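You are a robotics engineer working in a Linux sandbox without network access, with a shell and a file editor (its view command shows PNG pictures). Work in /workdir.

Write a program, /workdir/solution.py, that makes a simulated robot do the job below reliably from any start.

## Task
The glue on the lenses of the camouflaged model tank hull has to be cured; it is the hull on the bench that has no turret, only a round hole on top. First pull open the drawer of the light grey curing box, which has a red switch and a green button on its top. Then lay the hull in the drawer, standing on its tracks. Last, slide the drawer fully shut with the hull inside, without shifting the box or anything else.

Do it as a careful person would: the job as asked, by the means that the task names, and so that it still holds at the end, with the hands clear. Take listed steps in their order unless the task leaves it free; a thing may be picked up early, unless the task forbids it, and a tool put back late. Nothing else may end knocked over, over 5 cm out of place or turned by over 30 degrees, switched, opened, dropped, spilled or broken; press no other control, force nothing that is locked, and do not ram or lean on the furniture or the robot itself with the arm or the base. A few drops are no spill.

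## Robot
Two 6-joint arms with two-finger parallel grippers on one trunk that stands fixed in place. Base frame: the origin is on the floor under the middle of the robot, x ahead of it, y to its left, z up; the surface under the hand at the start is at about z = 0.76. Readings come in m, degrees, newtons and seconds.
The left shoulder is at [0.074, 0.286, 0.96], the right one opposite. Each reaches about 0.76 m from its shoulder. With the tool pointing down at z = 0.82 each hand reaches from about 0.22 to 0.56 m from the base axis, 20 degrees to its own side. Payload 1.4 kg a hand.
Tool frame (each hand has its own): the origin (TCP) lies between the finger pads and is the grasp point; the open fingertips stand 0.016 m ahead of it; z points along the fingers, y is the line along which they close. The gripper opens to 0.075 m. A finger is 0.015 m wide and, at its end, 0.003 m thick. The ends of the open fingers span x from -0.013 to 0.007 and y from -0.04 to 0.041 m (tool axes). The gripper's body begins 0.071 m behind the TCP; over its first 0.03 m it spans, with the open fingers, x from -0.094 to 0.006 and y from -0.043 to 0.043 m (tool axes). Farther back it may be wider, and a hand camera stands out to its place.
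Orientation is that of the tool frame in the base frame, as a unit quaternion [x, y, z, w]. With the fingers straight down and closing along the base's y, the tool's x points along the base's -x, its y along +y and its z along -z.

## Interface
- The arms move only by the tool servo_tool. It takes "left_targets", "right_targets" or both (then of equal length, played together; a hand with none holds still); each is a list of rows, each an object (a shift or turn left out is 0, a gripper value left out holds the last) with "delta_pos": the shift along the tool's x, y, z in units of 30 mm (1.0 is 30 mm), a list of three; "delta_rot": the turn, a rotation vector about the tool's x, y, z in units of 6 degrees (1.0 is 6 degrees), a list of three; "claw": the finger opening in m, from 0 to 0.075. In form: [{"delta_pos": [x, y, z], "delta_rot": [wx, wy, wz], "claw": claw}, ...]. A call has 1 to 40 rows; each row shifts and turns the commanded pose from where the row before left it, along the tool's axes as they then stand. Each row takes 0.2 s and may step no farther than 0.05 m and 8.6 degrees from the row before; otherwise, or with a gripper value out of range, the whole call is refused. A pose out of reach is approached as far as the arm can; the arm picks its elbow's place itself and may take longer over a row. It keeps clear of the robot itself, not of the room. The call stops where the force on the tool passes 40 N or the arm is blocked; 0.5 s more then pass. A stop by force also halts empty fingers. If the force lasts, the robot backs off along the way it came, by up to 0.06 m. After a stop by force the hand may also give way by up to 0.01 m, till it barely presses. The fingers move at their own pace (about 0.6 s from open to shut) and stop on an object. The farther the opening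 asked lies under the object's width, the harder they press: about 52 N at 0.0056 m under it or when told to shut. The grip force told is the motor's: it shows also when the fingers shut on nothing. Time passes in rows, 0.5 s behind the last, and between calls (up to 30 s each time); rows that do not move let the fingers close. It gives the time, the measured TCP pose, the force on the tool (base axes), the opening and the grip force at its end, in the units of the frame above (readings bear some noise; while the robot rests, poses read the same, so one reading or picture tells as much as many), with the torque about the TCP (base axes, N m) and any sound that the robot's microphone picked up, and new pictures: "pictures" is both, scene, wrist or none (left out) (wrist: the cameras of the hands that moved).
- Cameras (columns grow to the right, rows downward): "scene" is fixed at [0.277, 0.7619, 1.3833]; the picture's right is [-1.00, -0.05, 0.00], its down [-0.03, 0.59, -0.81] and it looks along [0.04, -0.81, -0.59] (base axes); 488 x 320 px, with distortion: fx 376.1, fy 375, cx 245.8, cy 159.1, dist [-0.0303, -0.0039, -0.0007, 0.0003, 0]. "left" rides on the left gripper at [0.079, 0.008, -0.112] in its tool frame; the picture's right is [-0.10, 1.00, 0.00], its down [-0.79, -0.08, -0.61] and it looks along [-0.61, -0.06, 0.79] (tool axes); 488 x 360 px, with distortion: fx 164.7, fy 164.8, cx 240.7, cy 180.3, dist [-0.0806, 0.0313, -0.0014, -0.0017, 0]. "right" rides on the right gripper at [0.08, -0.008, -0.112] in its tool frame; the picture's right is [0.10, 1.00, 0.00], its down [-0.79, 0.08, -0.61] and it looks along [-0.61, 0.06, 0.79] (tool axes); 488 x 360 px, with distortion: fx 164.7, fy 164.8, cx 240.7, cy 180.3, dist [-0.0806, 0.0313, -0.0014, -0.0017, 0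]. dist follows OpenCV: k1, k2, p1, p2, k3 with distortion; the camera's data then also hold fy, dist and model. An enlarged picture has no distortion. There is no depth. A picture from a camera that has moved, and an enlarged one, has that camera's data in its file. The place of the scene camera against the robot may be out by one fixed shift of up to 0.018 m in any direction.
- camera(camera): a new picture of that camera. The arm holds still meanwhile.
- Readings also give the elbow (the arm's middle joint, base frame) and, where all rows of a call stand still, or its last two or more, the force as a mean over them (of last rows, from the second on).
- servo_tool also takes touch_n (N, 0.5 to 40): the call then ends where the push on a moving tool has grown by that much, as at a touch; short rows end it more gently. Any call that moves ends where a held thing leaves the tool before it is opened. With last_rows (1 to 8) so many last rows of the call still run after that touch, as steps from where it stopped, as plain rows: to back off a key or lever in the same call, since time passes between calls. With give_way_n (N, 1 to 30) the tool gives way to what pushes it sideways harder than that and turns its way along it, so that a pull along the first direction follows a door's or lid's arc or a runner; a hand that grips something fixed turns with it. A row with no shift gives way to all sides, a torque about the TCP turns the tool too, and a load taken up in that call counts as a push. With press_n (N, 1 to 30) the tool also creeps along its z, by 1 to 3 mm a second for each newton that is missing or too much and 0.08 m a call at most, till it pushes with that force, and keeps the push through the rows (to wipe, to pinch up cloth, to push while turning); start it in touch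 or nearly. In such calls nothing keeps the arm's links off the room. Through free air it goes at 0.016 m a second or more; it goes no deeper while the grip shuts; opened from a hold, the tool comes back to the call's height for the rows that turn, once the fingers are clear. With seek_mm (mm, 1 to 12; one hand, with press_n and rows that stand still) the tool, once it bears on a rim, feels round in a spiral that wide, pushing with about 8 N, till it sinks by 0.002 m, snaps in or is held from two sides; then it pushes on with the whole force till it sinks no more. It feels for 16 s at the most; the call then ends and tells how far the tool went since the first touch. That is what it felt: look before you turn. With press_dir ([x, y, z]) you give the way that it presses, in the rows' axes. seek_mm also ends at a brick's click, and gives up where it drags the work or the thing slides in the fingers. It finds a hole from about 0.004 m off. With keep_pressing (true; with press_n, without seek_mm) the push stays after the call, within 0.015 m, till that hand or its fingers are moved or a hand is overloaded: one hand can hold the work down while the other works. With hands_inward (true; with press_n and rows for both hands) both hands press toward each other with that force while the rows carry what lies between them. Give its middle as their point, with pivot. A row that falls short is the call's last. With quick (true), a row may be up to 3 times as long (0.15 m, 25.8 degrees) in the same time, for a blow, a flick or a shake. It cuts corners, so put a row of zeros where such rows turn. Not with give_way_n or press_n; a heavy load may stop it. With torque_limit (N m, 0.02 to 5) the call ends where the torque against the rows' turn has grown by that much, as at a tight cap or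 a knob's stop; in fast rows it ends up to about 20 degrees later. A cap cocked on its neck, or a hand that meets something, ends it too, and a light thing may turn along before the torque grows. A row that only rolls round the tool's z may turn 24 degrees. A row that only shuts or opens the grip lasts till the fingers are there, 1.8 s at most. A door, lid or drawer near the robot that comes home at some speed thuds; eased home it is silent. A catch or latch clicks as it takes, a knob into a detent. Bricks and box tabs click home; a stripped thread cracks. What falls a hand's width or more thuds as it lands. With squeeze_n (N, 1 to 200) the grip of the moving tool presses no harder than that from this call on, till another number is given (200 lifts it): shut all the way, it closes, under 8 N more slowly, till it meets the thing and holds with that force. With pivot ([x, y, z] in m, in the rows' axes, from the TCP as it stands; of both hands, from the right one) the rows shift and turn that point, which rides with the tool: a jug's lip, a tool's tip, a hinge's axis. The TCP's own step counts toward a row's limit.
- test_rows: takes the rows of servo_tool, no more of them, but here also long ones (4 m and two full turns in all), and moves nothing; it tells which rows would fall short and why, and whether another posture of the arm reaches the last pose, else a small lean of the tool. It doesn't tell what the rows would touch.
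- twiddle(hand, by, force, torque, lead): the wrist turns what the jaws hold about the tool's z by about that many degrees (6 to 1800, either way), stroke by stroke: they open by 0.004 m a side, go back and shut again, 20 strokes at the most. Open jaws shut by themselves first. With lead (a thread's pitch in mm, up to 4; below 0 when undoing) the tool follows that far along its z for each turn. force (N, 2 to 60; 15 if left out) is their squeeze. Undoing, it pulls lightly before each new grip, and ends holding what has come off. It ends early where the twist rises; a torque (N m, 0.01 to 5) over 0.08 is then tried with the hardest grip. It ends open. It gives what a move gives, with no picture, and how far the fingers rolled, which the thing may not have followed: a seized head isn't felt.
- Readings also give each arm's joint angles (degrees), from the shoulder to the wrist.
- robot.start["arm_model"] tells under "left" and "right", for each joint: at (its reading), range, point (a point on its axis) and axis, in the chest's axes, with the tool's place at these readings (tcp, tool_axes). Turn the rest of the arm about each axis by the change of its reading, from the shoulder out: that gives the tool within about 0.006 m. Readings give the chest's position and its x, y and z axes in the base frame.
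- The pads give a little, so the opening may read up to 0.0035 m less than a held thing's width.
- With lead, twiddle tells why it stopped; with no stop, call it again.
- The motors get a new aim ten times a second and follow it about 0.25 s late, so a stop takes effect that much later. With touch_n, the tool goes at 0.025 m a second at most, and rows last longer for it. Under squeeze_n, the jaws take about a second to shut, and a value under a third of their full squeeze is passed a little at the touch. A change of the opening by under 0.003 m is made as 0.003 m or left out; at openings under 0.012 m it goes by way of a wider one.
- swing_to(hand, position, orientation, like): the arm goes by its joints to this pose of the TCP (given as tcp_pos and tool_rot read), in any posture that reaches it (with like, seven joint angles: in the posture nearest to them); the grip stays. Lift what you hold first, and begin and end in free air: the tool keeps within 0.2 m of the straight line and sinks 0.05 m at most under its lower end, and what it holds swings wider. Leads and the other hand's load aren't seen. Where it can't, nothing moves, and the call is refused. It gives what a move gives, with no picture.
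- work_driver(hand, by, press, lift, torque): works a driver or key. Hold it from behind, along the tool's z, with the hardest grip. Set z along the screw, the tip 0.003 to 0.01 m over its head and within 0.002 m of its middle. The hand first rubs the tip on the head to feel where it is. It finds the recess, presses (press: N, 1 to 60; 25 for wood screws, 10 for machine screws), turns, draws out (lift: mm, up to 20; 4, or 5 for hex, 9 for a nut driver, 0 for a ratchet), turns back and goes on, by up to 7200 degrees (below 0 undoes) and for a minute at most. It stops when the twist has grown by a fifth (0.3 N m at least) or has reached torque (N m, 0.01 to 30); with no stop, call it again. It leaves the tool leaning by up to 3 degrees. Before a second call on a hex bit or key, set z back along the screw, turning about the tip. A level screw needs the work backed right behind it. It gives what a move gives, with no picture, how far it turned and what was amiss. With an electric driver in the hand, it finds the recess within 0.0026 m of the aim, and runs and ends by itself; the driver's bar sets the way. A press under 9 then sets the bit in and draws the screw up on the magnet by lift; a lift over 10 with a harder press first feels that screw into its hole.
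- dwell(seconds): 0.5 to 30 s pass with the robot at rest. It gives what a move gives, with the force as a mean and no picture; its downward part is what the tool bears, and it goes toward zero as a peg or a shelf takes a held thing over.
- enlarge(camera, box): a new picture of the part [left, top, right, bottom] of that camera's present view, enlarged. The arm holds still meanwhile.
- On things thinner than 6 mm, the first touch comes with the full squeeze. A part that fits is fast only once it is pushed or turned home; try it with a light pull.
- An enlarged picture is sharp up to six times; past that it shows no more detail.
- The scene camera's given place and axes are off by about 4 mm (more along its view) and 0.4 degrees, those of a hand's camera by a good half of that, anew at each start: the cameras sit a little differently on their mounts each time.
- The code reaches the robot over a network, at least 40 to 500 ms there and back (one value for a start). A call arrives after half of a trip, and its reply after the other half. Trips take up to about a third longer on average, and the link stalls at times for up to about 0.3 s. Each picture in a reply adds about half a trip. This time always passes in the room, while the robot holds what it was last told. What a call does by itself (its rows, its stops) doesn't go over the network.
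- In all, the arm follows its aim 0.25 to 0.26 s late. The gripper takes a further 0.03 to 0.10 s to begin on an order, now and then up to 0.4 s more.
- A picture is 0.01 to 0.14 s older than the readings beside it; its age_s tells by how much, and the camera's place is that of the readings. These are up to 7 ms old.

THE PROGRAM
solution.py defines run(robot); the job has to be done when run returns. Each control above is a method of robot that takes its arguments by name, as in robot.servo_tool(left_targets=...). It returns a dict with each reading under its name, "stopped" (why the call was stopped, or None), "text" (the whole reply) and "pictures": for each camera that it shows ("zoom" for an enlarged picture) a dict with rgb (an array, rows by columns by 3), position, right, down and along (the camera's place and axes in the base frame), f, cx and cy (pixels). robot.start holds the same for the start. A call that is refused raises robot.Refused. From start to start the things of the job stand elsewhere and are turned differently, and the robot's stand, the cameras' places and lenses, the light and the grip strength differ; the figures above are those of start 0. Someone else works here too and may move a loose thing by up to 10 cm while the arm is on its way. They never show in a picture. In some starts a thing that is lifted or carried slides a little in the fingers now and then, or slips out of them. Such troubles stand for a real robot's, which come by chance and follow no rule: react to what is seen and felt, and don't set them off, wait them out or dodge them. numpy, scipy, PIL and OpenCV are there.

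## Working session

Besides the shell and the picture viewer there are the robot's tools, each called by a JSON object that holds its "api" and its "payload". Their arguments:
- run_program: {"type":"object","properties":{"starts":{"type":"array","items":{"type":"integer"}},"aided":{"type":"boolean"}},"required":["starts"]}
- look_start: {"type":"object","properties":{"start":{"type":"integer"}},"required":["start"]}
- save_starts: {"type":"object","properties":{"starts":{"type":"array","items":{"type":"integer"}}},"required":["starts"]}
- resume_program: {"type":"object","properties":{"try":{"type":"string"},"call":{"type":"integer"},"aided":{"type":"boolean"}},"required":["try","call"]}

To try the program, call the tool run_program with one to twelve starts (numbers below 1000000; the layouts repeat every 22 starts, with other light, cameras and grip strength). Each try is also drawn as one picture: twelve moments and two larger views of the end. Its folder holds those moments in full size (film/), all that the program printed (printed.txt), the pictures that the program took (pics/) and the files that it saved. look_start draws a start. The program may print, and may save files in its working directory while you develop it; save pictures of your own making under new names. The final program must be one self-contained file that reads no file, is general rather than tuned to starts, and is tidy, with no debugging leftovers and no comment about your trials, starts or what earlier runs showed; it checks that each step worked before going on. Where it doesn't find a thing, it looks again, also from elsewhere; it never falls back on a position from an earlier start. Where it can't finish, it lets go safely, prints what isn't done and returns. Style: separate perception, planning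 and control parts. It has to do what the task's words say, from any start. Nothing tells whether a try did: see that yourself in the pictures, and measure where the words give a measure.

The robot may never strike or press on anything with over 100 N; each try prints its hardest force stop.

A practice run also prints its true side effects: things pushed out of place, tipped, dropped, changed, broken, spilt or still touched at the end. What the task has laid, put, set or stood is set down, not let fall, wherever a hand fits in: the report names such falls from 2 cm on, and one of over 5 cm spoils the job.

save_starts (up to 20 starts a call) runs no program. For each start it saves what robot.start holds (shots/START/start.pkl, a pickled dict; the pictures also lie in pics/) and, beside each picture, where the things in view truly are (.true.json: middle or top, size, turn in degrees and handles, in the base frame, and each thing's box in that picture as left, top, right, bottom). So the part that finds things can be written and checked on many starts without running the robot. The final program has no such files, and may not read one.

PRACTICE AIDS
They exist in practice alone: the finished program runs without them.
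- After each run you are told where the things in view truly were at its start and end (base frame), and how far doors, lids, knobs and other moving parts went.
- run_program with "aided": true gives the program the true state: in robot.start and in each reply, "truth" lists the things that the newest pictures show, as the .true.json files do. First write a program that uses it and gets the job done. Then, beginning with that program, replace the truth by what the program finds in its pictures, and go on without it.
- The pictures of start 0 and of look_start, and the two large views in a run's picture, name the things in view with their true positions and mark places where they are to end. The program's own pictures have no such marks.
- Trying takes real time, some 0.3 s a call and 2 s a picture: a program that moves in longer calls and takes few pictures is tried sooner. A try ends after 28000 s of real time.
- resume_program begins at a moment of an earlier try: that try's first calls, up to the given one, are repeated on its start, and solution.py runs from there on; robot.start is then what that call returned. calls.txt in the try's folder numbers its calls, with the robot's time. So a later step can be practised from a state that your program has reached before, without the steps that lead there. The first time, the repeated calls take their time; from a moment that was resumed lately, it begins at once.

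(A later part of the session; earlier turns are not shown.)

```bash
cd /workdir && cat src/d_control.py src/z_debug.py
```

```text
# ---------------------------------------------------------------------------------------------
# Control
# ---------------------------------------------------------------------------------------------

class Interrupted(Exception):
    """A step went amiss; it may be tried again."""


class Unfinished(Exception):
    """The job cannot go on."""


class Hand:
    """One arm with its gripper and camera.

    The joints are soft, so every move is reckoned from the measured pose.  They also read a
    little askew, so each hand keeps its own tilt and its own idea of where the box is.
    """

    def __init__(self, robot, side):
        self.robot, self.side = robot, side
        self.arm = Arm(robot.start, side)
        self.box = None
        self._skew = np.eye(3)
        self._note(robot.start)

    def _note(self, reply):
        self.position = np.array(reply[f"{self.side}_tcp_pos"])
        self.gap = reply[f"{self.side}_finger_gap"]
        self.clicked = "click" in reply["text"]
        self._reading = Rotation.from_quat(reply[f"{self.side}_tool_rot"]).as_matrix()

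    def _tilt_at(self, position):
        facing = turn_z(self.arm.bearing(position))
        return facing @ self._skew @ facing.T

    @property
    def tilt(self):
        return self._tilt_at(self.position)

    @property
    def attitude(self):
        return self.tilt @ self._reading

    @property
    def heading(self):
        return attitude_angles(self.attitude)[0]

    @property
    def holds_hull(self):
        return abs(self.gap - HULL_WIDTH) < 0.006

    def reaches(self, positions, tools):
        return self.arm.reaches(positions, [self._tilt_at(position).T @ tool
                                            for position, tool in zip(positions, tools)])

    def look(self):
        return View(self.robot.camera(camera=self.side)["pictures"][self.side], self)

    def sight_box(self, view, guess, rough=False):
        """Learn the box's place and this hand's tilt from a view; False if the box isn't there."""
        fit = fit_box(view, guess, rough)
        if fit is not None:
            self.box, tilt = fit
            facing = turn_z(self.arm.bearing(self.position))
            self._skew = facing.T @ tilt @ facing @ self._skew
        return fit is not None

    def _rows(self, position, tool, pace):
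        angles = attitude_angles(self._reading)
        turn = 0 * angles if tool is None else attitude_angles(self._tilt_at(position).T @ tool) - angles
        shift = position - self.position
        count = int(max(np.linalg.norm(shift) / pace, np.linalg.norm(turn) / 7)) + 1
        tools = [attitude(*(angles + turn * step / count)) for step in range(count + 1)]
        return [{"delta_pos": (before.T @ shift / count / 0.03).tolist(),
                 "delta_rot": (Rotation.from_matrix(before.T @ after).as_rotvec(degrees=True) / 6).tolist()}
                for before, after in zip(tools, tools[1:])]

    def _play(self, rows, **options):
        for first in range(0, len(rows), 40):
            reply = self.robot.servo_tool(**{f"{self.side}_targets": rows[first:first + 40]}, **options)
            self._note(reply)
            if reply["stopped"]:
                raise Interrupted(f"the {self.side} hand stopped: {reply['stopped']}")

    def move(self, position, tool=None, pace=0.03, slack=0.035):
        """Go straight to a pose, pace metres a row; it is an error to end over slack from it."""
        self._play(self._rows(position, tool, pace))
        if np.linalg.norm(position - self.position) > slack:
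            raise Interrupted(f"the {self.side} hand fell short of its aim")

    def shift(self, offset, pace=0.008):
        """Shift by an offset; gives how far the hand got along it."""
        before = self.position
        self.move(before + offset, pace=pace, slack=np.inf)
        return (self.position - before) @ offset / np.linalg.norm(offset)

    def settle(self, position, tool, pace=0.015):
        for _ in range(4):
            self.move(position, tool, pace)
            if np.linalg.norm(position - self.position) < 0.0025:
                return

    def rise(self):
        if self.position[2] < CRUISE_Z - 0.015:
            self.shift((CRUISE_Z - self.position[2]) * UP, pace=0.015)

    def fly(self, position, tool):
        """Go to a pose by way of a height that clears the box."""
        self.rise()
        self.move(position, tool)

    def grip(self, opening, **options):
        if abs(self.gap - opening) > 0.002:
            self._play([{"claw": opening}], **options)

    def touch_down(self, position, tool=None):
        """Lower the hand till it is borne, at about this position, and ease off; gives the height."""
        aim = position - 0.008 * UP
        self.move(aim, tool, pace=0.005, slack=np.inf)
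        pressed = self.position[2] - aim[2]
        for _ in range(6):
            sunk = self.shift(-0.005 * UP)
            pressed += 0.005 - sunk
            if sunk < 0.002:
                height = self.position[2]
                self.shift(pressed * UP)
                return height
        raise Interrupted(f"nothing bore the {self.side} hand")


class Job:
    """The steps of the job, each checked and tried again if it failed."""

    TRIES = 3
    HULL_MOVES = 9
    PULL = DRAWER_STROKE - 0.008
    OPEN_ENOUGH = 0.13
    SHUT_WITHIN = 0.003
    HANDLE_OPENING = 0.028

    def __init__(self, robot):
        self.robot = robot
        self.left, self.right = Hand(robot, "left"), Hand(robot, "right")
        self.carrier = None
        self.room = None

    # Making way, and finding things

    def rest(self, hand):
        position, tool = rest_pose(hand.arm)
        if np.linalg.norm(position - hand.position) > 0.03:
            hand.fly(position, tool)

    def make_way_for(self, hand):
        self.rest(self.left if hand is self.right else self.right)

    def view_from(self, hand, pose):
        self.make_way_for(hand)
        hand.fly(*pose)
        hand.grip(FINGERS_OPEN)
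        return hand.look()

    def views(self, hands):
        """Pictures of the bench, from the fixed camera and then from the hands."""
        yield View(self.robot.camera(camera="scene")["pictures"]["scene"])
        for hand in hands:
            for position, tool in search_poses(hand.arm):
                if hand.reaches([position], [tool])[0]:
                    yield self.view_from(hand, (position, tool))

    def study_box(self, hand, guess):
        """Look the box over with one hand's camera; False if it is not near the guess."""
        for position, tool in box_look_poses(hand.arm, guess):
            if hand.reaches([position], [tool])[0]:
                view = self.view_from(hand, (position, tool))
                if hand.sight_box(view, replace(find_box(view) or guess, travel=guess.travel), rough=True):
                    return True
        return False

    def locate_box(self):
        for guess in chain([self.right.box], map(find_box, self.views((self.right, self.left)))):
            if guess is not None and self.study_box(self.right, guess):
                return self.right.box
        raise Unfinished("the curing box was not found")

    def see_hull(self, hand, near):
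        """The hull in this hand's present view, on the bench or in the tray."""
        view = hand.look()
        hull = find_hull(view, np.append(near[:2], ground_height(hand.box, near) + HULL_HEIGHT), 0.2)
        if hull is not None and over_tray(hand.box, hull.top) != over_tray(hand.box, near):
            deck = np.append(hull.top[:2], ground_height(hand.box, hull.top) + HULL_HEIGHT)
            hull = find_hull(view, deck, 0.04)
        return hull

    def study_hull(self, hand, near):
        """The hull as a hand sees it from above a point; None if it is not there."""
        if hand is self.left and self.room is None:
            self.study_staging_area()
        for slant, distance in ((30, 0.25), (40, 0.3), (52, 0.36)):
            position, tool = look_pose(near, hand.arm.bearing(near), slant, distance)
            if hand.reaches([position], [tool])[0]:
                self.view_from(hand, (position, tool))
                hull = self.see_hull(hand, near)
                if hull is not None:
                    return hull
        return None

    def locate_hull(self, expected):
        """The hand that can take the hull, and the hull as that hand sees it."""
        bench = np.array([0.5, 0.0, BENCH_Z + HULL_HEIGHT])
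        searched = (find_hull(view, bench, 0.7) for view in self.views((self.left, self.right)))
        for guess in filter(None, chain([expected], searched)):
            tool = attitude(self.right.arm.bearing(guess.top) + 60)
            near_right = self.right.reaches([guess.top], [tool])[0]
            for hand in (self.right, self.left) if near_right else (self.left,):
                hull = self.study_hull(hand, guess.top)
                if hull is None:
                    break
                if self.grasp_for(hand, hull) or stands_in_tray(hand.box, hull):
                    return hand, hull
        raise Unfinished("the hull was not found upright and within reach")

    def study_staging_area(self):
        hand = self.left
        if not self.study_box(hand, self.right.box):
            hand.box = self.right.box
        middle = staging_area(hand.arm, hand.box)
        view = self.view_from(hand, look_pose(middle, hand.arm.bearing(middle), 34, 0.3))
        self.room = FreeRoom(view, middle)

    # The drawer

    def handle_attitude(self):
        return attitude(self.right.box.heading + 90, 0, HANDLE_LEAN)

    def take_handle(self):
        hand = self.right
        hand.fly(hand.box.handle + 0.02 * hand.box.outward + 0.1 * UP, self.handle_attitude())
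        hand.grip(self.HANDLE_OPENING)
        for _ in range(self.TRIES):
            expected = hand.box.handle
            hand.settle(expected + 0.01 * hand.box.outward + 0.05 * UP, self.handle_attitude())
            if not hand.sight_box(hand.look(), hand.box):
                raise Interrupted("the drawer is not where it was seen")
            if np.linalg.norm(hand.box.handle - expected) < 0.012:
                break
        hand.move(hand.box.handle + 0.025 * UP, self.handle_attitude(), pace=0.008)
        hand.settle(hand.box.handle, self.handle_attitude(), pace=0.008)
        hand.grip(0.0, squeeze_n=8)
        if not 0.004 < hand.gap < 0.014:
            raise Interrupted("the fingers missed the handle")
        # Loosely caged, the bar can neither be twisted nor tip the box.
        hand.grip(0.014)

    def pull_drawer(self):
        hand, box = self.right, self.right.box
        start = hand.position
        for _ in range(6):
            missing = self.PULL - hand.box.travel
            if missing < 0.003:
                break
            stroke = min(missing, 0.05)
            lag = stroke - hand.shift(stroke * box.outward)
            hand.box = replace(box, travel=box.travel + (hand.position - start) @ box.outward)
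            if lag > 0.028:
                raise Interrupted("the drawer does not follow")
        hand.shift(-0.006 * box.outward)

    def leave_handle(self):
        hand = self.right
        hand.grip(self.HANDLE_OPENING)
        if hand.position[2] < CRUISE_Z - 0.015:
            hand.shift(0.015 * hand.box.outward + (CRUISE_Z - hand.position[2]) * UP, pace=0.015)

    def open_drawer(self):
        self.locate_box()
        for _ in range(self.TRIES):
            try:
                self.take_handle()
                self.pull_drawer()
            except Interrupted as trouble:
                print(f"Opening the drawer: {trouble}.")
            self.leave_handle()
            if self.locate_box().travel > self.OPEN_ENOUGH:
                return
        raise Unfinished("the drawer did not come out far enough")

    def push_drawer(self):
        """Push the handle home with the shut fingers, and stop as soon as anything resists."""
        hand, box, tool = self.right, self.right.box, self.handle_attitude()
        inward = -box.outward
        home = box.place(HANDLE) + 0.012 * box.outward - 0.003 * UP
        start = home + (box.travel + 0.018) * box.outward
        hand.fly(np.append(start[:2], CRUISE_Z + 0.01), tool)
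        hand.grip(0.0, squeeze_n=8)
        hand.settle(start, tool)
        lag = 0.0
        try:
            while not hand.clicked:
                left_to_go = (home - hand.position) @ inward
                if left_to_go < -0.015 or lag > 0.022:
                    raise Interrupted("its catch was not heard")
                stroke = np.clip(left_to_go - 0.012, 0.004, 0.025)
                before = hand.position
                hand.move(home - (left_to_go - stroke) * inward, tool, pace=stroke / 4)
                lag = max(0.0, lag + stroke - (hand.position - before) @ inward)
            hand.shift(0.003 * inward)
        finally:
            hand.shift((lag + 0.02) * box.outward)

    def shut_drawer(self):
        for _ in range(self.TRIES):
            try:
                self.push_drawer()
            except Interrupted as trouble:
                print(f"Shutting the drawer: {trouble}.")
            self.right.box = replace(self.right.box, travel=0.0)
            if self.locate_box().travel < self.SHUT_WITHIN:
                return
        raise Unfinished("the drawer did not go fully home")

    # The hull

    def grasp_for(self, hand, hull):
        if hand is self.right:
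            return choose_grasp(hand.reaches, hand.box, hull, hand.box.heading + 100, 0, (0,))
        return choose_grasp(hand.reaches, hand.box, hull, hand.arm.bearing(hull.top), STAGING_TILT,
                            (0, -6, 6, -12, 12))

    def hover_over(self, hand, hull):
        """Bring the open fingers just above the hull, following it if it has been moved."""
        for _ in range(self.TRIES):
            grasp = self.grasp_for(hand, hull)
            if grasp is None:
                break
            hand.move(grasp.position + (CARRY_LIFT + 0.01) * UP, grasp.tool)
            hand.grip(grasp.opening)
            hand.settle(grasp.position + 0.035 * UP, grasp.tool)
            before, hull = hull, self.see_hull(hand, hull.top)
            if hull is None:
                break
            shift, turn = hull.top - before.top, nearest_heading(hull.axis - before.axis, 0)
            if np.linalg.norm(shift) < 0.012 and abs(turn) < 10:
                return Grasp(grasp.position + shift, turn_z(turn) @ grasp.tool, grasp.opening)
            hand.shift(0.04 * UP, pace=0.015)
        raise Interrupted("the hull is not where it was seen")

    def pick(self, hand, hull):
        """Take the hull and lift it; gives the TCP's height over the hull's tracks."""
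        grasp = self.hover_over(hand, hull)
        hand.settle(grasp.position + 0.022 * UP, grasp.tool, pace=0.008)
        height = hand.touch_down(grasp.position, grasp.tool)
        if height > grasp.position[2] + 0.014:
            raise Interrupted("the fingers met something on their way down")
        hull = self.see_hull(hand, hand.position)
        if hull is None or np.any(np.abs((hull.top - hand.position) @ turn_z(hand.heading))[:2] > (0.035, 0.013)):
            raise Interrupted("the hull is not between the fingers")
        self.carrier = hand
        hand.grip(0.0, squeeze_n=25)
        if not hand.holds_hull:
            raise Interrupted("the fingers did not take the hull squarely")
        self.carry(hand, np.append(hand.position[:2], height + CARRY_LIFT), grasp.tool, pace=0.012)
        return height

    @staticmethod
    def carry(hand, position, tool, pace=0.02):
        hand.move(position, tool, pace)
        if not hand.holds_hull:
            raise Interrupted("the hull slipped")

    @staticmethod
    def held_offset(hand, view):
        """The hull's middle from the TCP, in the hand's level axes."""
        hull = find_hull(view, hand.position, 0.05)
        along = 0.0 if hull is None else (hull.top - hand.position) @ direction(hand.heading)
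        return np.array([along, 0.0, 0.0])

    def set_down(self, hand, position, tool, opening):
        hand.settle(position + 0.018 * UP, tool, pace=0.01)
        if hand.touch_down(position, tool) > position[2] + 0.02:
            hand.shift(0.03 * UP)
            raise Interrupted("the hull met something on its way down")
        self.release(hand, opening)

    def release(self, hand, opening):
        hand.grip(opening)
        self.carrier = None
        hand.rise()

    def stage(self, hull):
        """With the left hand, set the hull down where the right hand reaches it."""
        hand = self.left
        spot = choose_spot(hand.reaches, hand.box, self.room, hand.arm.bearing(self.room.middle))
        if spot is None:
            raise Unfinished("the left hand reaches no place near the drawer")
        height = self.pick(hand, hull)
        position, heading = spot
        tool = attitude(heading, STAGING_TILT)
        position = position - turn_z(heading) @ self.held_offset(hand, hand.look())
        if hand.position[1] > position[1] + 0.15:
            lane = np.array([position[0], hand.position[1] - 0.04, height + CARRY_LIFT])
            self.carry(hand, lane, attitude(hand.arm.bearing(lane), STAGING_TILT))
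        self.carry(hand, position + CARRY_LIFT * UP, tool)
        self.set_down(hand, position, tool, FINGERS_OPEN)

    def lay_in_tray(self, hull):
        """With the right hand, stand the hull across the tray; True if it is then seen there."""
        hand = self.right
        height = self.pick(hand, hull)
        tool = attitude(hand.box.heading + 90)
        grip = grip_height(0, tool)
        if not over_tray(hand.box, hand.position):
            corner, entry = route_to_tray(hand.box, hand.position)
            self.carry(hand, corner + (grip + CARRY_LIFT - 0.01) * UP, None)
            self.carry(hand, entry + (grip + ENTRY_LIFT + 0.005) * UP, self.handle_attitude())
        self.carry(hand, tray_middle(hand.box) + (grip + ENTRY_LIFT - TRAY_FLOOR) * UP, tool)
        view = hand.look()
        offset = self.held_offset(hand, view)
        view.hide(hand.position + cuboid((-0.07, 0.07), (-0.03, 0.03), (0, 0.02)) @ hand.attitude.T)
        hand.sight_box(view, hand.box)
        heading = hand.box.heading + 90
        self.set_down(hand, tray_middle(hand.box) + grip * UP - turn_z(heading) @ offset, attitude(heading), 0.068)
        hand.sight_box(hand.look(), hand.box)
        hull = self.see_hull(hand, hand.position)
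        return hull is not None and stands_in_tray(hand.box, hull)

    def let_go(self):
        """Set down whatever is still held, on what lies below it."""
        hand = self.carrier
        if hand is None:
            return
        if hand.gap > 0.01:
            ground = ground_height(hand.box, hand.position)
            hand.touch_down(np.append(hand.position[:2], grip_height(ground, hand.attitude) + 0.008))
        self.release(hand, min(hand.gap + 0.018, FINGERS_OPEN))

    def load_hull(self):
        expected = None
        for _ in range(self.HULL_MOVES):
            hand, hull = self.locate_hull(expected)
            try:
                if hand is self.left:
                    self.stage(hull)
                elif self.grasp_for(hand, hull) is None or self.lay_in_tray(hull):
                    return
            except Interrupted as trouble:
                print(f"Moving the hull: {trouble}.")
                self.let_go()
            below = self.right.box.place(hand.box.local(hand.position))
            expected = Hull(np.append(below[:2], BENCH_Z + HULL_HEIGHT), hand.heading)
        raise Unfinished("the hull did not get into the drawer")

    def stand_clear(self):
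        self.let_go()
        self.rest(self.left)
        self.rest(self.right)


def run(robot):
    job = Job(robot)
    steps = [("open the drawer", job.open_drawer), ("lay the hull in it", job.load_hull),
             ("shut the drawer", job.shut_drawer)]
    try:
        while steps:
            steps[0][1]()
            steps.pop(0)
        print("Done: the hull stands in the shut drawer.")
    except (Interrupted, Unfinished, robot.Refused) as trouble:
        print(f"Not done: {', '.join(name for name, _ in steps)} ({trouble}).")
    try:
        job.stand_clear()
    except (Interrupted, robot.Refused) as trouble:
        print(f"The hands could not be drawn back ({trouble}).")


# ---- development only ----
import pickle, sys, time as _time
np.set_printoptions(precision=1, suppress=True, linewidth=200)
_LOG = open('log.txt', 'w')
def _log(*a): print(*a, file=_LOG, flush=True)
def _where():
    f = sys._getframe(2); names = []
    while f and len(names) < 4:
        if f.f_code.co_name not in ('wrapped', '_play', '<genexpr>'): names.append(f.f_code.co_name)
        f = f.f_back
    return '<'.join(names)
_state = {'n': 0, 't': 0}
_note0 = Hand._note
def _note(self, r):
    _note0(self, r); self._r = r; _state['t'] = r['time']
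Hand._note = _note
_move0 = Hand.move
def wrapped(self, position, tool=None, *a, **k):
    try: return _move0(self, position, tool, *a, **k)
    finally:
        r = self._r
        _log(f"{r['time']:6.1f} {self.side[0]} {self.position*1000} err {(self.position-position)*1000} att {attitude_angles(self.attitude)} F {np.array(r[self.side+'_ft_force'])} gap {self.gap*1000:.1f} {_where()} {r['stopped'] or ''}",
             [x for x in r['text'].splitlines() if not x.startswith(('left_', 'right_', 'chest', 'time', 'left joints', 'right joints'))] or '')
Hand.move = wrapped
_grip0 = Hand.grip
def _grip(self, o, **k):
    g = self.gap
    try: _grip0(self, o, **k)
    finally:
        if g != self.gap: _log(f"   grip {o} -> {self.gap*1000:.1f} {self._r[self.side+'_finger_force']} {self.position*1000}")
Hand.grip = _grip
_view0 = View.__init__
def _view(self, picture, hand=None):
    _view0(self, picture, hand); _state['n'] += 1; self.n = _state['n']
    pickle.dump((picture, hand and dict(position=hand.position, attitude=hand.attitude, tilt=hand.tilt, gap=hand.gap), hand and hand.box and vars(hand.box)), open(f"v{self.n:02d}.pkl", 'wb'))
View.__init__ = _view
def _wrap(name, show):
    f = globals()[name]
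    def wrapped(*a, **k):
        r = f(*a, **k); _log('   ', name, show(r, *a, **k)); return r
    globals()[name] = wrapped
_b = lambda b: b and f"{b.origin*1000} head {b.heading:.1f} travel {b.travel*1000:.1f}"
_wrap('find_box', lambda r, v: f"v{v.n} {_b(r)}")
_wrap('fit_box', lambda r, v, g, rough=False, _f=fit_box: f"v{v.n} {r and _b(r[0])} tilt {np.degrees(fit_box.last[0][3:5])} score {fit_box.last[1]:.0f} panel {fit_box.last[2]:.2f}")
_wrap('find_hull', lambda r, v, m, h: f"v{v.n} {r and (r.top*1000, round(r.axis))} " + ' '.join(f"{x[1]:.1f}/{'-' if x[3] is None else '%.2f' % x[3]}" for x in find_hull.log))
_wrap('choose_spot', lambda r, *a: r and f"{r[0]*1000} {r[1]:.0f} middle {a[2].middle*1000}")
```

```bash
cd /workdir && cat src/b_perception.py
```

```text
# ---------------------------------------------------------------------------------------------
# Perception
# ---------------------------------------------------------------------------------------------

class View:
    """One picture with its camera; for a hand's camera, set right by that hand's known tilt."""

    def __init__(self, picture, hand=None):
        self.eye = np.array(picture["position"], float)
        self.axes = np.array([picture["right"], picture["down"], picture["along"]], float)
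        self.focal = np.array([picture["f"], picture.get("fy", picture["f"])], float)
        self.centre = np.array([picture["cx"], picture["cy"]], float)
        self.dist = np.array(picture.get("dist", np.zeros(5)), float)
        rgb = cv2.GaussianBlur(np.asarray(picture["rgb"], np.float32), (0, 0), 0.7) + 6
        brightness = rgb.mean(2)
        low, high = np.percentile(brightness, [70, 95])
        white = np.median(rgb[(brightness >= low) & (brightness <= high)], 0)
        self.colour = np.log(rgb / white).astype(np.float32)
        self.light = np.log(brightness / white.mean()).astype(np.float32)
        self.seen = np.ones(brightness.shape, np.uint8)
        if hand is not None:
            self.tcp, self.tool = hand.position, hand.attitude
            self.eye = self.tcp + hand.tilt @ (self.eye - self.tcp)
            self.axes = self.axes @ hand.tilt.T
            self._hide_gripper(hand.gap)

    def _hide_gripper(self, gap):
        finger = np.array([[0.009, -0.001, 0.018], [0.009, 0.005, 0.018], [-0.013, -0.001, 0.018],
                           [0.012, 0.031, -0.060], [0.012, -0.001, -0.060], [-0.05, 0, -0.070]])
        finger[:, 1] += gap / 2
        body = cuboid((-0.03, 0.011), (-0.052, 0.052), (-0.064, -0.15))
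        for part in (finger, finger * [1, -1, 1], body):
            self.hide(self.tcp + part @ self.tool.T)

    def hide(self, corners):
        """Leave out the part of the picture that a convex body covers."""
        cv2.fillConvexPoly(self.seen, cv2.convexHull(self.project(corners).astype(np.int32)), 0)

    def project(self, points):
        local = (np.asarray(points) - self.eye) @ self.axes.T
        depth = np.maximum(local[..., 2], 0.3 * np.linalg.norm(local, axis=-1))
        x, y = local[..., 0] / depth, local[..., 1] / depth
        k1, k2, p1, p2, k3 = self.dist
        r2 = x * x + y * y
        radial = 1 + r2 * (k1 + r2 * (k2 + r2 * k3))
        bent = np.stack([x * radial + 2 * p1 * x * y + p2 * (r2 + 2 * x * x),
                         y * radial + 2 * p2 * x * y + p1 * (r2 + 2 * y * y)], -1)
        return self.centre + self.focal * bent

    def on_level(self, pixel, z):
        """The point at height z that a pixel shows, or None if its ray runs nearly level."""
        ideal = ((np.asarray(pixel) - self.centre) / self.focal).reshape(1, 1, 2)
        ray = np.append(cv2.undistortPoints(ideal, np.eye(3), self.dist).ravel(), 1) @ self.axes
        if ray[2] > -0.15 * np.linalg.norm(ray):
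            return None
        return self.eye + ray * (z - self.eye[2]) / ray[2]

    def sample(self, image, pixels):
        pixels = pixels.astype(np.float32)
        return cv2.remap(image, pixels[..., 0], pixels[..., 1], cv2.INTER_LINEAR,
                         borderMode=cv2.BORDER_REPLICATE)

    def shows(self, pixels):
        pixels = pixels.astype(np.float32)
        return cv2.remap(self.seen, pixels[..., 0], pixels[..., 1], cv2.INTER_NEAREST) > 0


class BenchMap:
    """A view redrawn from straight above, on a square grid at one height."""

    def __init__(self, view, middle, half, cell):
        steps = np.arange(-half, half + cell / 2, cell)
        x, y = np.meshgrid(middle[0] + steps, middle[1] + steps, indexing="ij")
        self.points = np.stack([x, y, np.full_like(x, middle[2])], -1)
        self.cell = cell
        pixels = view.project(self.points)
        self.seen = view.shows(pixels)
        self.colour = view.sample(view.colour, pixels)
        self.light = view.sample(view.light, pixels)

    def mean_over(self, image, inner, outer):
        """The mean over the seen part of a ring about each cell, and how much of it is seen."""
        steps = np.arange(-int(outer / self.cell), int(outer / self.cell) + 1) * self.cell
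        radius = np.hypot(*np.meshgrid(steps, steps))
        ring = ((radius >= inner) & (radius <= outer)).astype(np.float32)
        ring /= ring.sum()
        seen = self.seen.astype(np.float32)
        share = cv2.filter2D(seen, -1, ring, borderType=cv2.BORDER_CONSTANT)
        total = cv2.filter2D(image * seen, -1, ring, borderType=cv2.BORDER_CONSTANT)
        return total / np.maximum(share, 1e-3), share


def ramp(values, low, high):
    return np.clip((values - low) / (high - low), 0, 1)


def colour_spots(view, channel):
    """The pixels and areas of the spots in which one colour channel stands out."""
    others = np.delete(view.colour, channel, 2).max(2)
    mask = (view.colour[..., channel] - others > 0.25) & (view.light > -1.6)
    mask = cv2.morphologyEx(mask.astype(np.uint8), cv2.MORPH_CLOSE, np.ones((3, 3), np.uint8))
    count, labels = cv2.connectedComponents(mask)
    spots = []
    for label in range(1, count):
        pixels = np.argwhere(labels == label)[:, ::-1]
        outline = cv2.convexHull(pixels.astype(np.int32))
        moments = cv2.moments(outline)
        if len(pixels) >= 5 and moments["m00"] > 0:
            middle = np.array([moments["m10"], moments["m01"]]) / moments["m00"]
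            spots.append((middle, len(pixels)))
    return spots


def spots_on_lid(view, channel):
    """Where the spots of one colour lie that are as large as a control on the box's top."""
    found = []
    for pixel, area in colour_spots(view, channel):
        point = view.on_level(pixel, BENCH_Z + BUTTON[2])
        if point is None:
            continue
        corners = view.project(point + cuboid((-0.01, 0.01), (-0.01, 0.01), (-0.002, 0.002)))
        if 0.15 < area / cv2.contourArea(cv2.convexHull(corners.astype(np.float32))) < 2:
            found.append(point)
    return found


def find_box(view):
    """The box, roughly: a green button and a red switch on a plain light lid.  Else None."""
    span = np.linalg.norm(SWITCH - BUTTON)
    plain = cuboid((-0.035, -0.015, 0.005), np.linspace(-0.04, 0.04, 7), (BOX_TOP,))
    best, best_error = None, 0.2 * span
    for button in spots_on_lid(view, 1):
        for switch in spots_on_lid(view, 0):
            across = switch - button
            heading = np.degrees(np.arctan2(-across[0], across[1]))
            box = Box((button + switch - turn_z(heading) @ (BUTTON + SWITCH)) / 2, heading)
            lid = view.sample(view.colour, view.project(box.place(plain))[None])[0]
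            is_plain = (np.ptp(lid, axis=1) < 0.22) & (lid.mean(1) > -0.55)
            error = abs(np.linalg.norm(across) - span)
            if is_plain.mean() > 0.7 and error < best_error:
                best, best_error = box, error
    return best


class BoxFitter:
    """Fits the box and its drawer's travel to the rims of its dark parts and to its controls.

    The unknowns are the box's shift (3), the hand's tilt (2), the box's turn and the travel.
    """

    PANEL = cuboid(PANEL_X, (-PANEL_HALF, PANEL_HALF), PANEL_Z)
    DISPLAY = cuboid((-BOX_HALF,), DISPLAY_Y, DISPLAY_Z)
    VENTS = [cuboid(VENTS_X, (y - VENT_HALF, y + VENT_HALF), (BOX_TOP,)) for y in VENTS_Y]
    ROUGH = np.array([0.04, 0.04, 0.015, 0.07, 0.07, 0.12, 0.1])
    CLOSE = np.array([0.01, 0.01, 0.004, 0.008, 0.008, 0.03, 0.005])

    def __init__(self, view, guess, spread):
        self.view, self.guess, self.spread = view, guess, spread
        self.spots = [[pixel for pixel, _ in colour_spots(view, channel)] for channel in (1, 0)]

    def box(self, change):
        pivot = self.view.tcp
        turn = np.degrees(change[5])
        origin = pivot + turn_z(turn) @ (self.guess.origin + change[:3] - pivot)
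        return Box(origin, self.guess.heading + turn, self.guess.travel + change[6])

    @staticmethod
    def tilt(change):
        return Rotation.from_rotvec([change[3], change[4], 0]).as_matrix()

    def pixels(self, change, points, rides):
        box, pivot = self.box(change), self.view.tcp
        points = box.place(points - np.outer(rides, [box.travel, 0, 0]))
        return self.view.project(pivot + (points - pivot) @ self.tilt(change))

    def rims(self, change):
        """Points round each dark part, which of them ride on the drawer, and outward normals."""
        parts = [(self.PANEL, 1)] + [(vent, 0) for vent in self.VENTS]
        if self.box(change).local(self.view.eye)[0] < -BOX_HALF - 0.02:
            parts.append((self.DISPLAY, 0))
        points, ahead, rides = [], [], []
        for corners, riding in parts:
            outline = self.pixels(change, corners, [riding] * len(corners)).astype(np.float32)
            ring = corners[cv2.convexHull(outline, returnPoints=False).ravel()]
            for start, end in zip(ring, np.roll(ring, -1, 0)):
                count = int(np.linalg.norm(end - start) / (0.006 if riding else 0.012)) + 1
                for share in (np.arange(count) + 0.5) / count:
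                    points.append(start + share * (end - start))
                    ahead.append(points[-1] + 0.01 * (end - start))
                    rides.append(riding)
        points, rides = np.array(points), np.array(rides)
        pixels = self.pixels(change, points, rides)
        along = self.pixels(change, np.array(ahead), rides) - pixels
        normals = along[:, ::-1] * [1, -1] / (np.linalg.norm(along, axis=1, keepdims=True) + 1e-9)
        seen = self.view.shows(np.stack([pixels - 3 * normals, pixels + 3 * normals])).all(0)
        return points[seen], rides[seen], normals[seen]

    def edges(self, pixels, normals, reach):
        """How far along each normal the picture turns from dark to light, and how clearly."""
        steps = np.arange(-reach - 1.5, reach + 1.6, 0.5)
        line = pixels[:, None] + steps[:, None] * normals[:, None]
        light = self.view.sample(self.view.light, line)
        seen = self.view.shows(line)
        inside, outside, steps = light[:, :-6], light[:, 6:], steps[3:-3]
        clear = ramp(outside - inside, 0.1, 0.8) * ramp(-inside, 0.2, 0.7) * (seen[:, :-6] & seen[:, 6:])
        rise = (np.exp(light[:, 5:-1]) - np.exp(light[:, 1:-5])) * (clear > 0.1)
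        best = np.argmax(rise * (1 - 0.4 * (steps / reach) ** 2), 1)
        return steps[best], clear[np.arange(len(best)), best]

    def controls(self, change, reach):
        """The button and the switch, each paired with the nearest spot of its colour."""
        for point, spots in zip((BUTTON, SWITCH), self.spots):
            pixel = self.pixels(change, point[None], [0])[0]
            near = min(spots, key=lambda spot: np.linalg.norm(spot - pixel), default=None)
            if near is not None and np.linalg.norm(near - pixel) < 3 * reach:
                yield point, near

    def refine(self, change):
        """The fit nearest to a first guess, its score, and the share of the panel that agrees."""
        for reach in (10, 10, 7, 5, 3, 3, 2):
            points, rides, normals = self.rims(change)
            if rides.sum() < 12:
                return change, -np.inf, 0.0
            pixels = self.pixels(change, points, rides)
            offsets, weights = self.edges(pixels, normals, reach)
            agree = weights * (np.abs(offsets) <= 1.5)
            score, panel = agree.sum(), np.mean(agree[rides == 1] > 0.1)
            goals = pixels + offsets[:, None] * normals
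            for point, spot in self.controls(change, reach):
                score += 10
                points, rides = np.vstack([points, point, point]), np.append(rides, [0, 0])
                normals, goals = np.vstack([normals, np.eye(2)]), np.vstack([goals, spot, spot])
                weights = np.append(weights, [reach, reach])

            def misses(trial):
                return ((self.pixels(trial, points, rides) - goals) * normals).sum(1)

            change = self._solve(misses, change, weights, reach / 3)
        return change, score - np.sum((change / self.spread) ** 2), panel

    def _solve(self, misses, change, weights, scale):
        """Robust Gauss-Newton steps, held toward the guess."""
        now = misses(change)
        slope = np.stack([(misses(change + step) - now) / 1e-3
                          for step in np.diag(1e-3 * self.spread)], 1)
        step = np.zeros(len(change))
        for _ in range(4):
            weighted = slope.T * weights / (1 + ((now + slope @ step) / scale) ** 2) / scale ** 2
            step = -np.linalg.solve(weighted @ slope + 4 * np.eye(len(change)),
                                    weighted @ now + 4 * change / self.spread)
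        return change + step * self.spread


def fit_box(view, guess, rough=False):
    """The box near a guess and the hand's further tilt; None if the picture disagrees."""
    fitter = BoxFitter(view, guess, BoxFitter.ROUGH if rough else BoxFitter.CLOSE)
    shifts = (-0.012, 0, 0.012)
    tilts = ((0, 0), (0.06, 0), (-0.06, 0), (0, 0.06), (0, -0.06)) if rough else ((0, 0),)
    starts = [np.array([x, y, 0, *tilt, 0, 0]) for x in shifts for y in shifts for tilt in tilts]
    fits = [fitter.refine(start) for start in starts]
    if rough:
        pose = max(fits, key=lambda fit: fit[1])[0][:6]
        fits += [fitter.refine(np.append(pose, travel - guess.travel))
                 for travel in np.arange(0, DRAWER_STROKE, 0.01)]
    change, score, panel = max(fits, key=lambda fit: fit[1])
    fit_box.last = (change, score, panel, fitter)
    return (fitter.box(change), fitter.tilt(change)) if panel > 0.5 else None


def khaki(chart):
    """How much each cell looks like the hull's paint: yellowish and darker than the bench."""
    yellow = chart.colour[..., :2].mean(2) - chart.colour[..., 2]
    red = chart.colour[..., 0] - chart.colour[..., 1]
    return ramp(yellow, 0.07, 0.17) * ramp(-chart.light, 0.12, 0.32) * (1 - ramp(red, 0.25, 0.4))


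def hull_outline(top, axis, eye):
    """The outline of a hull as seen from eye, drawn at the height of its deck."""
    corners = cuboid((-HULL_LENGTH / 2, HULL_LENGTH / 2), (-HULL_WIDTH / 2, HULL_WIDTH / 2),
                     (-0.004, -0.75 * HULL_HEIGHT))
    rays = top + corners @ turn_z(axis).T - eye
    return (eye + rays * (top[2] - eye[2]) / rays[:, 2:])[:, :2]


def fit_hull(view, hole):
    """The hull that best covers the khaki patch round a hole, and how well it matches (0 to 1)."""
    chart = BenchMap(view, hole, 0.09, 0.001)
    paint = khaki(chart)
    paint[np.linalg.norm(chart.points - hole, axis=2) < HOLE_RADIUS + 0.002] = 1

    def cover(hull):
        cells = (hull_outline(hull.top, hull.axis, view.eye) - chart.points[0, 0, :2]) / chart.cell
        mask = np.zeros(paint.shape, np.uint8)
        cv2.fillConvexPoly(mask, cv2.convexHull((16 * cells[:, ::-1]).astype(np.int32)), 1, shift=4)
        return mask

    def gain(hull):
        return np.sum((paint - 0.5)[(cover(hull) > 0) & chart.seen])

    best = max((Hull(hole, axis) for axis in range(0, 180, 6)), key=gain)
    for _ in range(2):
        steps = np.arange(-0.008, 0.0085, 0.001)
        best = max((replace(best, top=hole + step * direction(best.axis)) for step in steps), key=gain)
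        best = max((replace(best, axis=best.axis + turn) for turn in range(-5, 6)), key=gain)
    mask = cover(best)
    inside = (mask > 0) & chart.seen
    around = (cv2.dilate(mask, np.ones((25, 25), np.uint8)) > 0) & (mask == 0) & chart.seen
    if inside.sum() < 0.5 * mask.sum() or not around.any():
        return best, 0.0
    return best, paint[inside].mean() - paint[around].mean()


def hole_middle(view, near):
    """The middle of the dark disc at a point, or None if the dark patch there is no such disc."""
    chart = BenchMap(view, near, 2.4 * HOLE_RADIUS, 0.0005)
    radius = np.linalg.norm(chart.points - near, axis=2) / HOLE_RADIUS
    level = (np.median(chart.light[radius < 0.7]) + np.median(chart.light[abs(radius - 1.6) < 0.3])) / 2
    dark = cv2.morphologyEx((chart.light < level).astype(np.uint8), cv2.MORPH_OPEN, np.ones((7, 7), np.uint8))
    outlines = cv2.findContours(dark, cv2.RETR_EXTERNAL, cv2.CHAIN_APPROX_NONE)[0]
    for outline in outlines:
        if cv2.pointPolygonTest(cv2.convexHull(outline), (len(dark) / 2, len(dark) / 2), False) > 0:
            (column, row), sizes, _ = cv2.minAreaRect(outline)
            sizes = np.array(sizes) * chart.cell / (2 * HOLE_RADIUS)
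            hole_middle.last = sizes
            if sizes.min() > 0.6 and sizes.max() < 1.6:
                return chart.points[0, 0] + chart.cell * np.array([row, column, 0])
    return None


def find_hull(view, middle, half):
    """The hull within a square whose middle is at the height of its deck; else None.

    It is told from other things by the dark round hole in its khaki deck.
    """
    chart = BenchMap(view, middle, half, 0.002)
    disc, disc_seen = chart.mean_over(chart.light, 0, 0.8 * HOLE_RADIUS)
    ring, _ = chart.mean_over(chart.light, 1.3 * HOLE_RADIUS, 2 * HOLE_RADIUS)
    paint, _ = chart.mean_over(khaki(chart), 1.3 * HOLE_RADIUS, 2 * HOLE_RADIUS)
    contrast = (ring - disc) * (paint > 0.5) * (disc_seen > 0.8)
    peaks = np.argwhere((contrast > 0.8) & (contrast == cv2.dilate(contrast, np.ones((15, 15)))))
    fits = []
    find_hull.log = []
    for peak in sorted(map(tuple, peaks), key=lambda peak: -contrast[peak])[:6]:
        hole_middle.last = None
        hole = hole_middle(view, chart.points[peak])
        if hole is not None:
            fits.append(fit_hull(view, hole))
        find_hull.log.append((chart.points[peak], contrast[peak], hole_middle.last, None if hole is None else fits[-1][1]))
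    hull, match = max(fits, key=lambda fit: fit[1], default=(None, 0))
    return hull if match > 0.4 else None


class FreeRoom:
    """The bare bench round a point: dark things are in the way, coloured sheets better avoided."""

    def __init__(self, view, middle):
        self.middle = middle
        self._chart = chart = BenchMap(view, middle, 0.16, 0.002)
        bare = chart.seen & (chart.light > -0.7)
        self._clearance = chart.cell * cv2.distanceTransform(bare.astype(np.uint8), cv2.DIST_L2, 5)
        self._litter = ramp(np.ptp(chart.colour, axis=2), 0.5, 0.8)

    def _cells(self, points):
        cells = np.rint((points - self._chart.points[0, 0]) / self._chart.cell).astype(int)
        return cells[..., 0], cells[..., 1]

    def clearance(self, points):
        return self._clearance[self._cells(points)]

    def litter(self, points):
        return self._litter[self._cells(points)]
```

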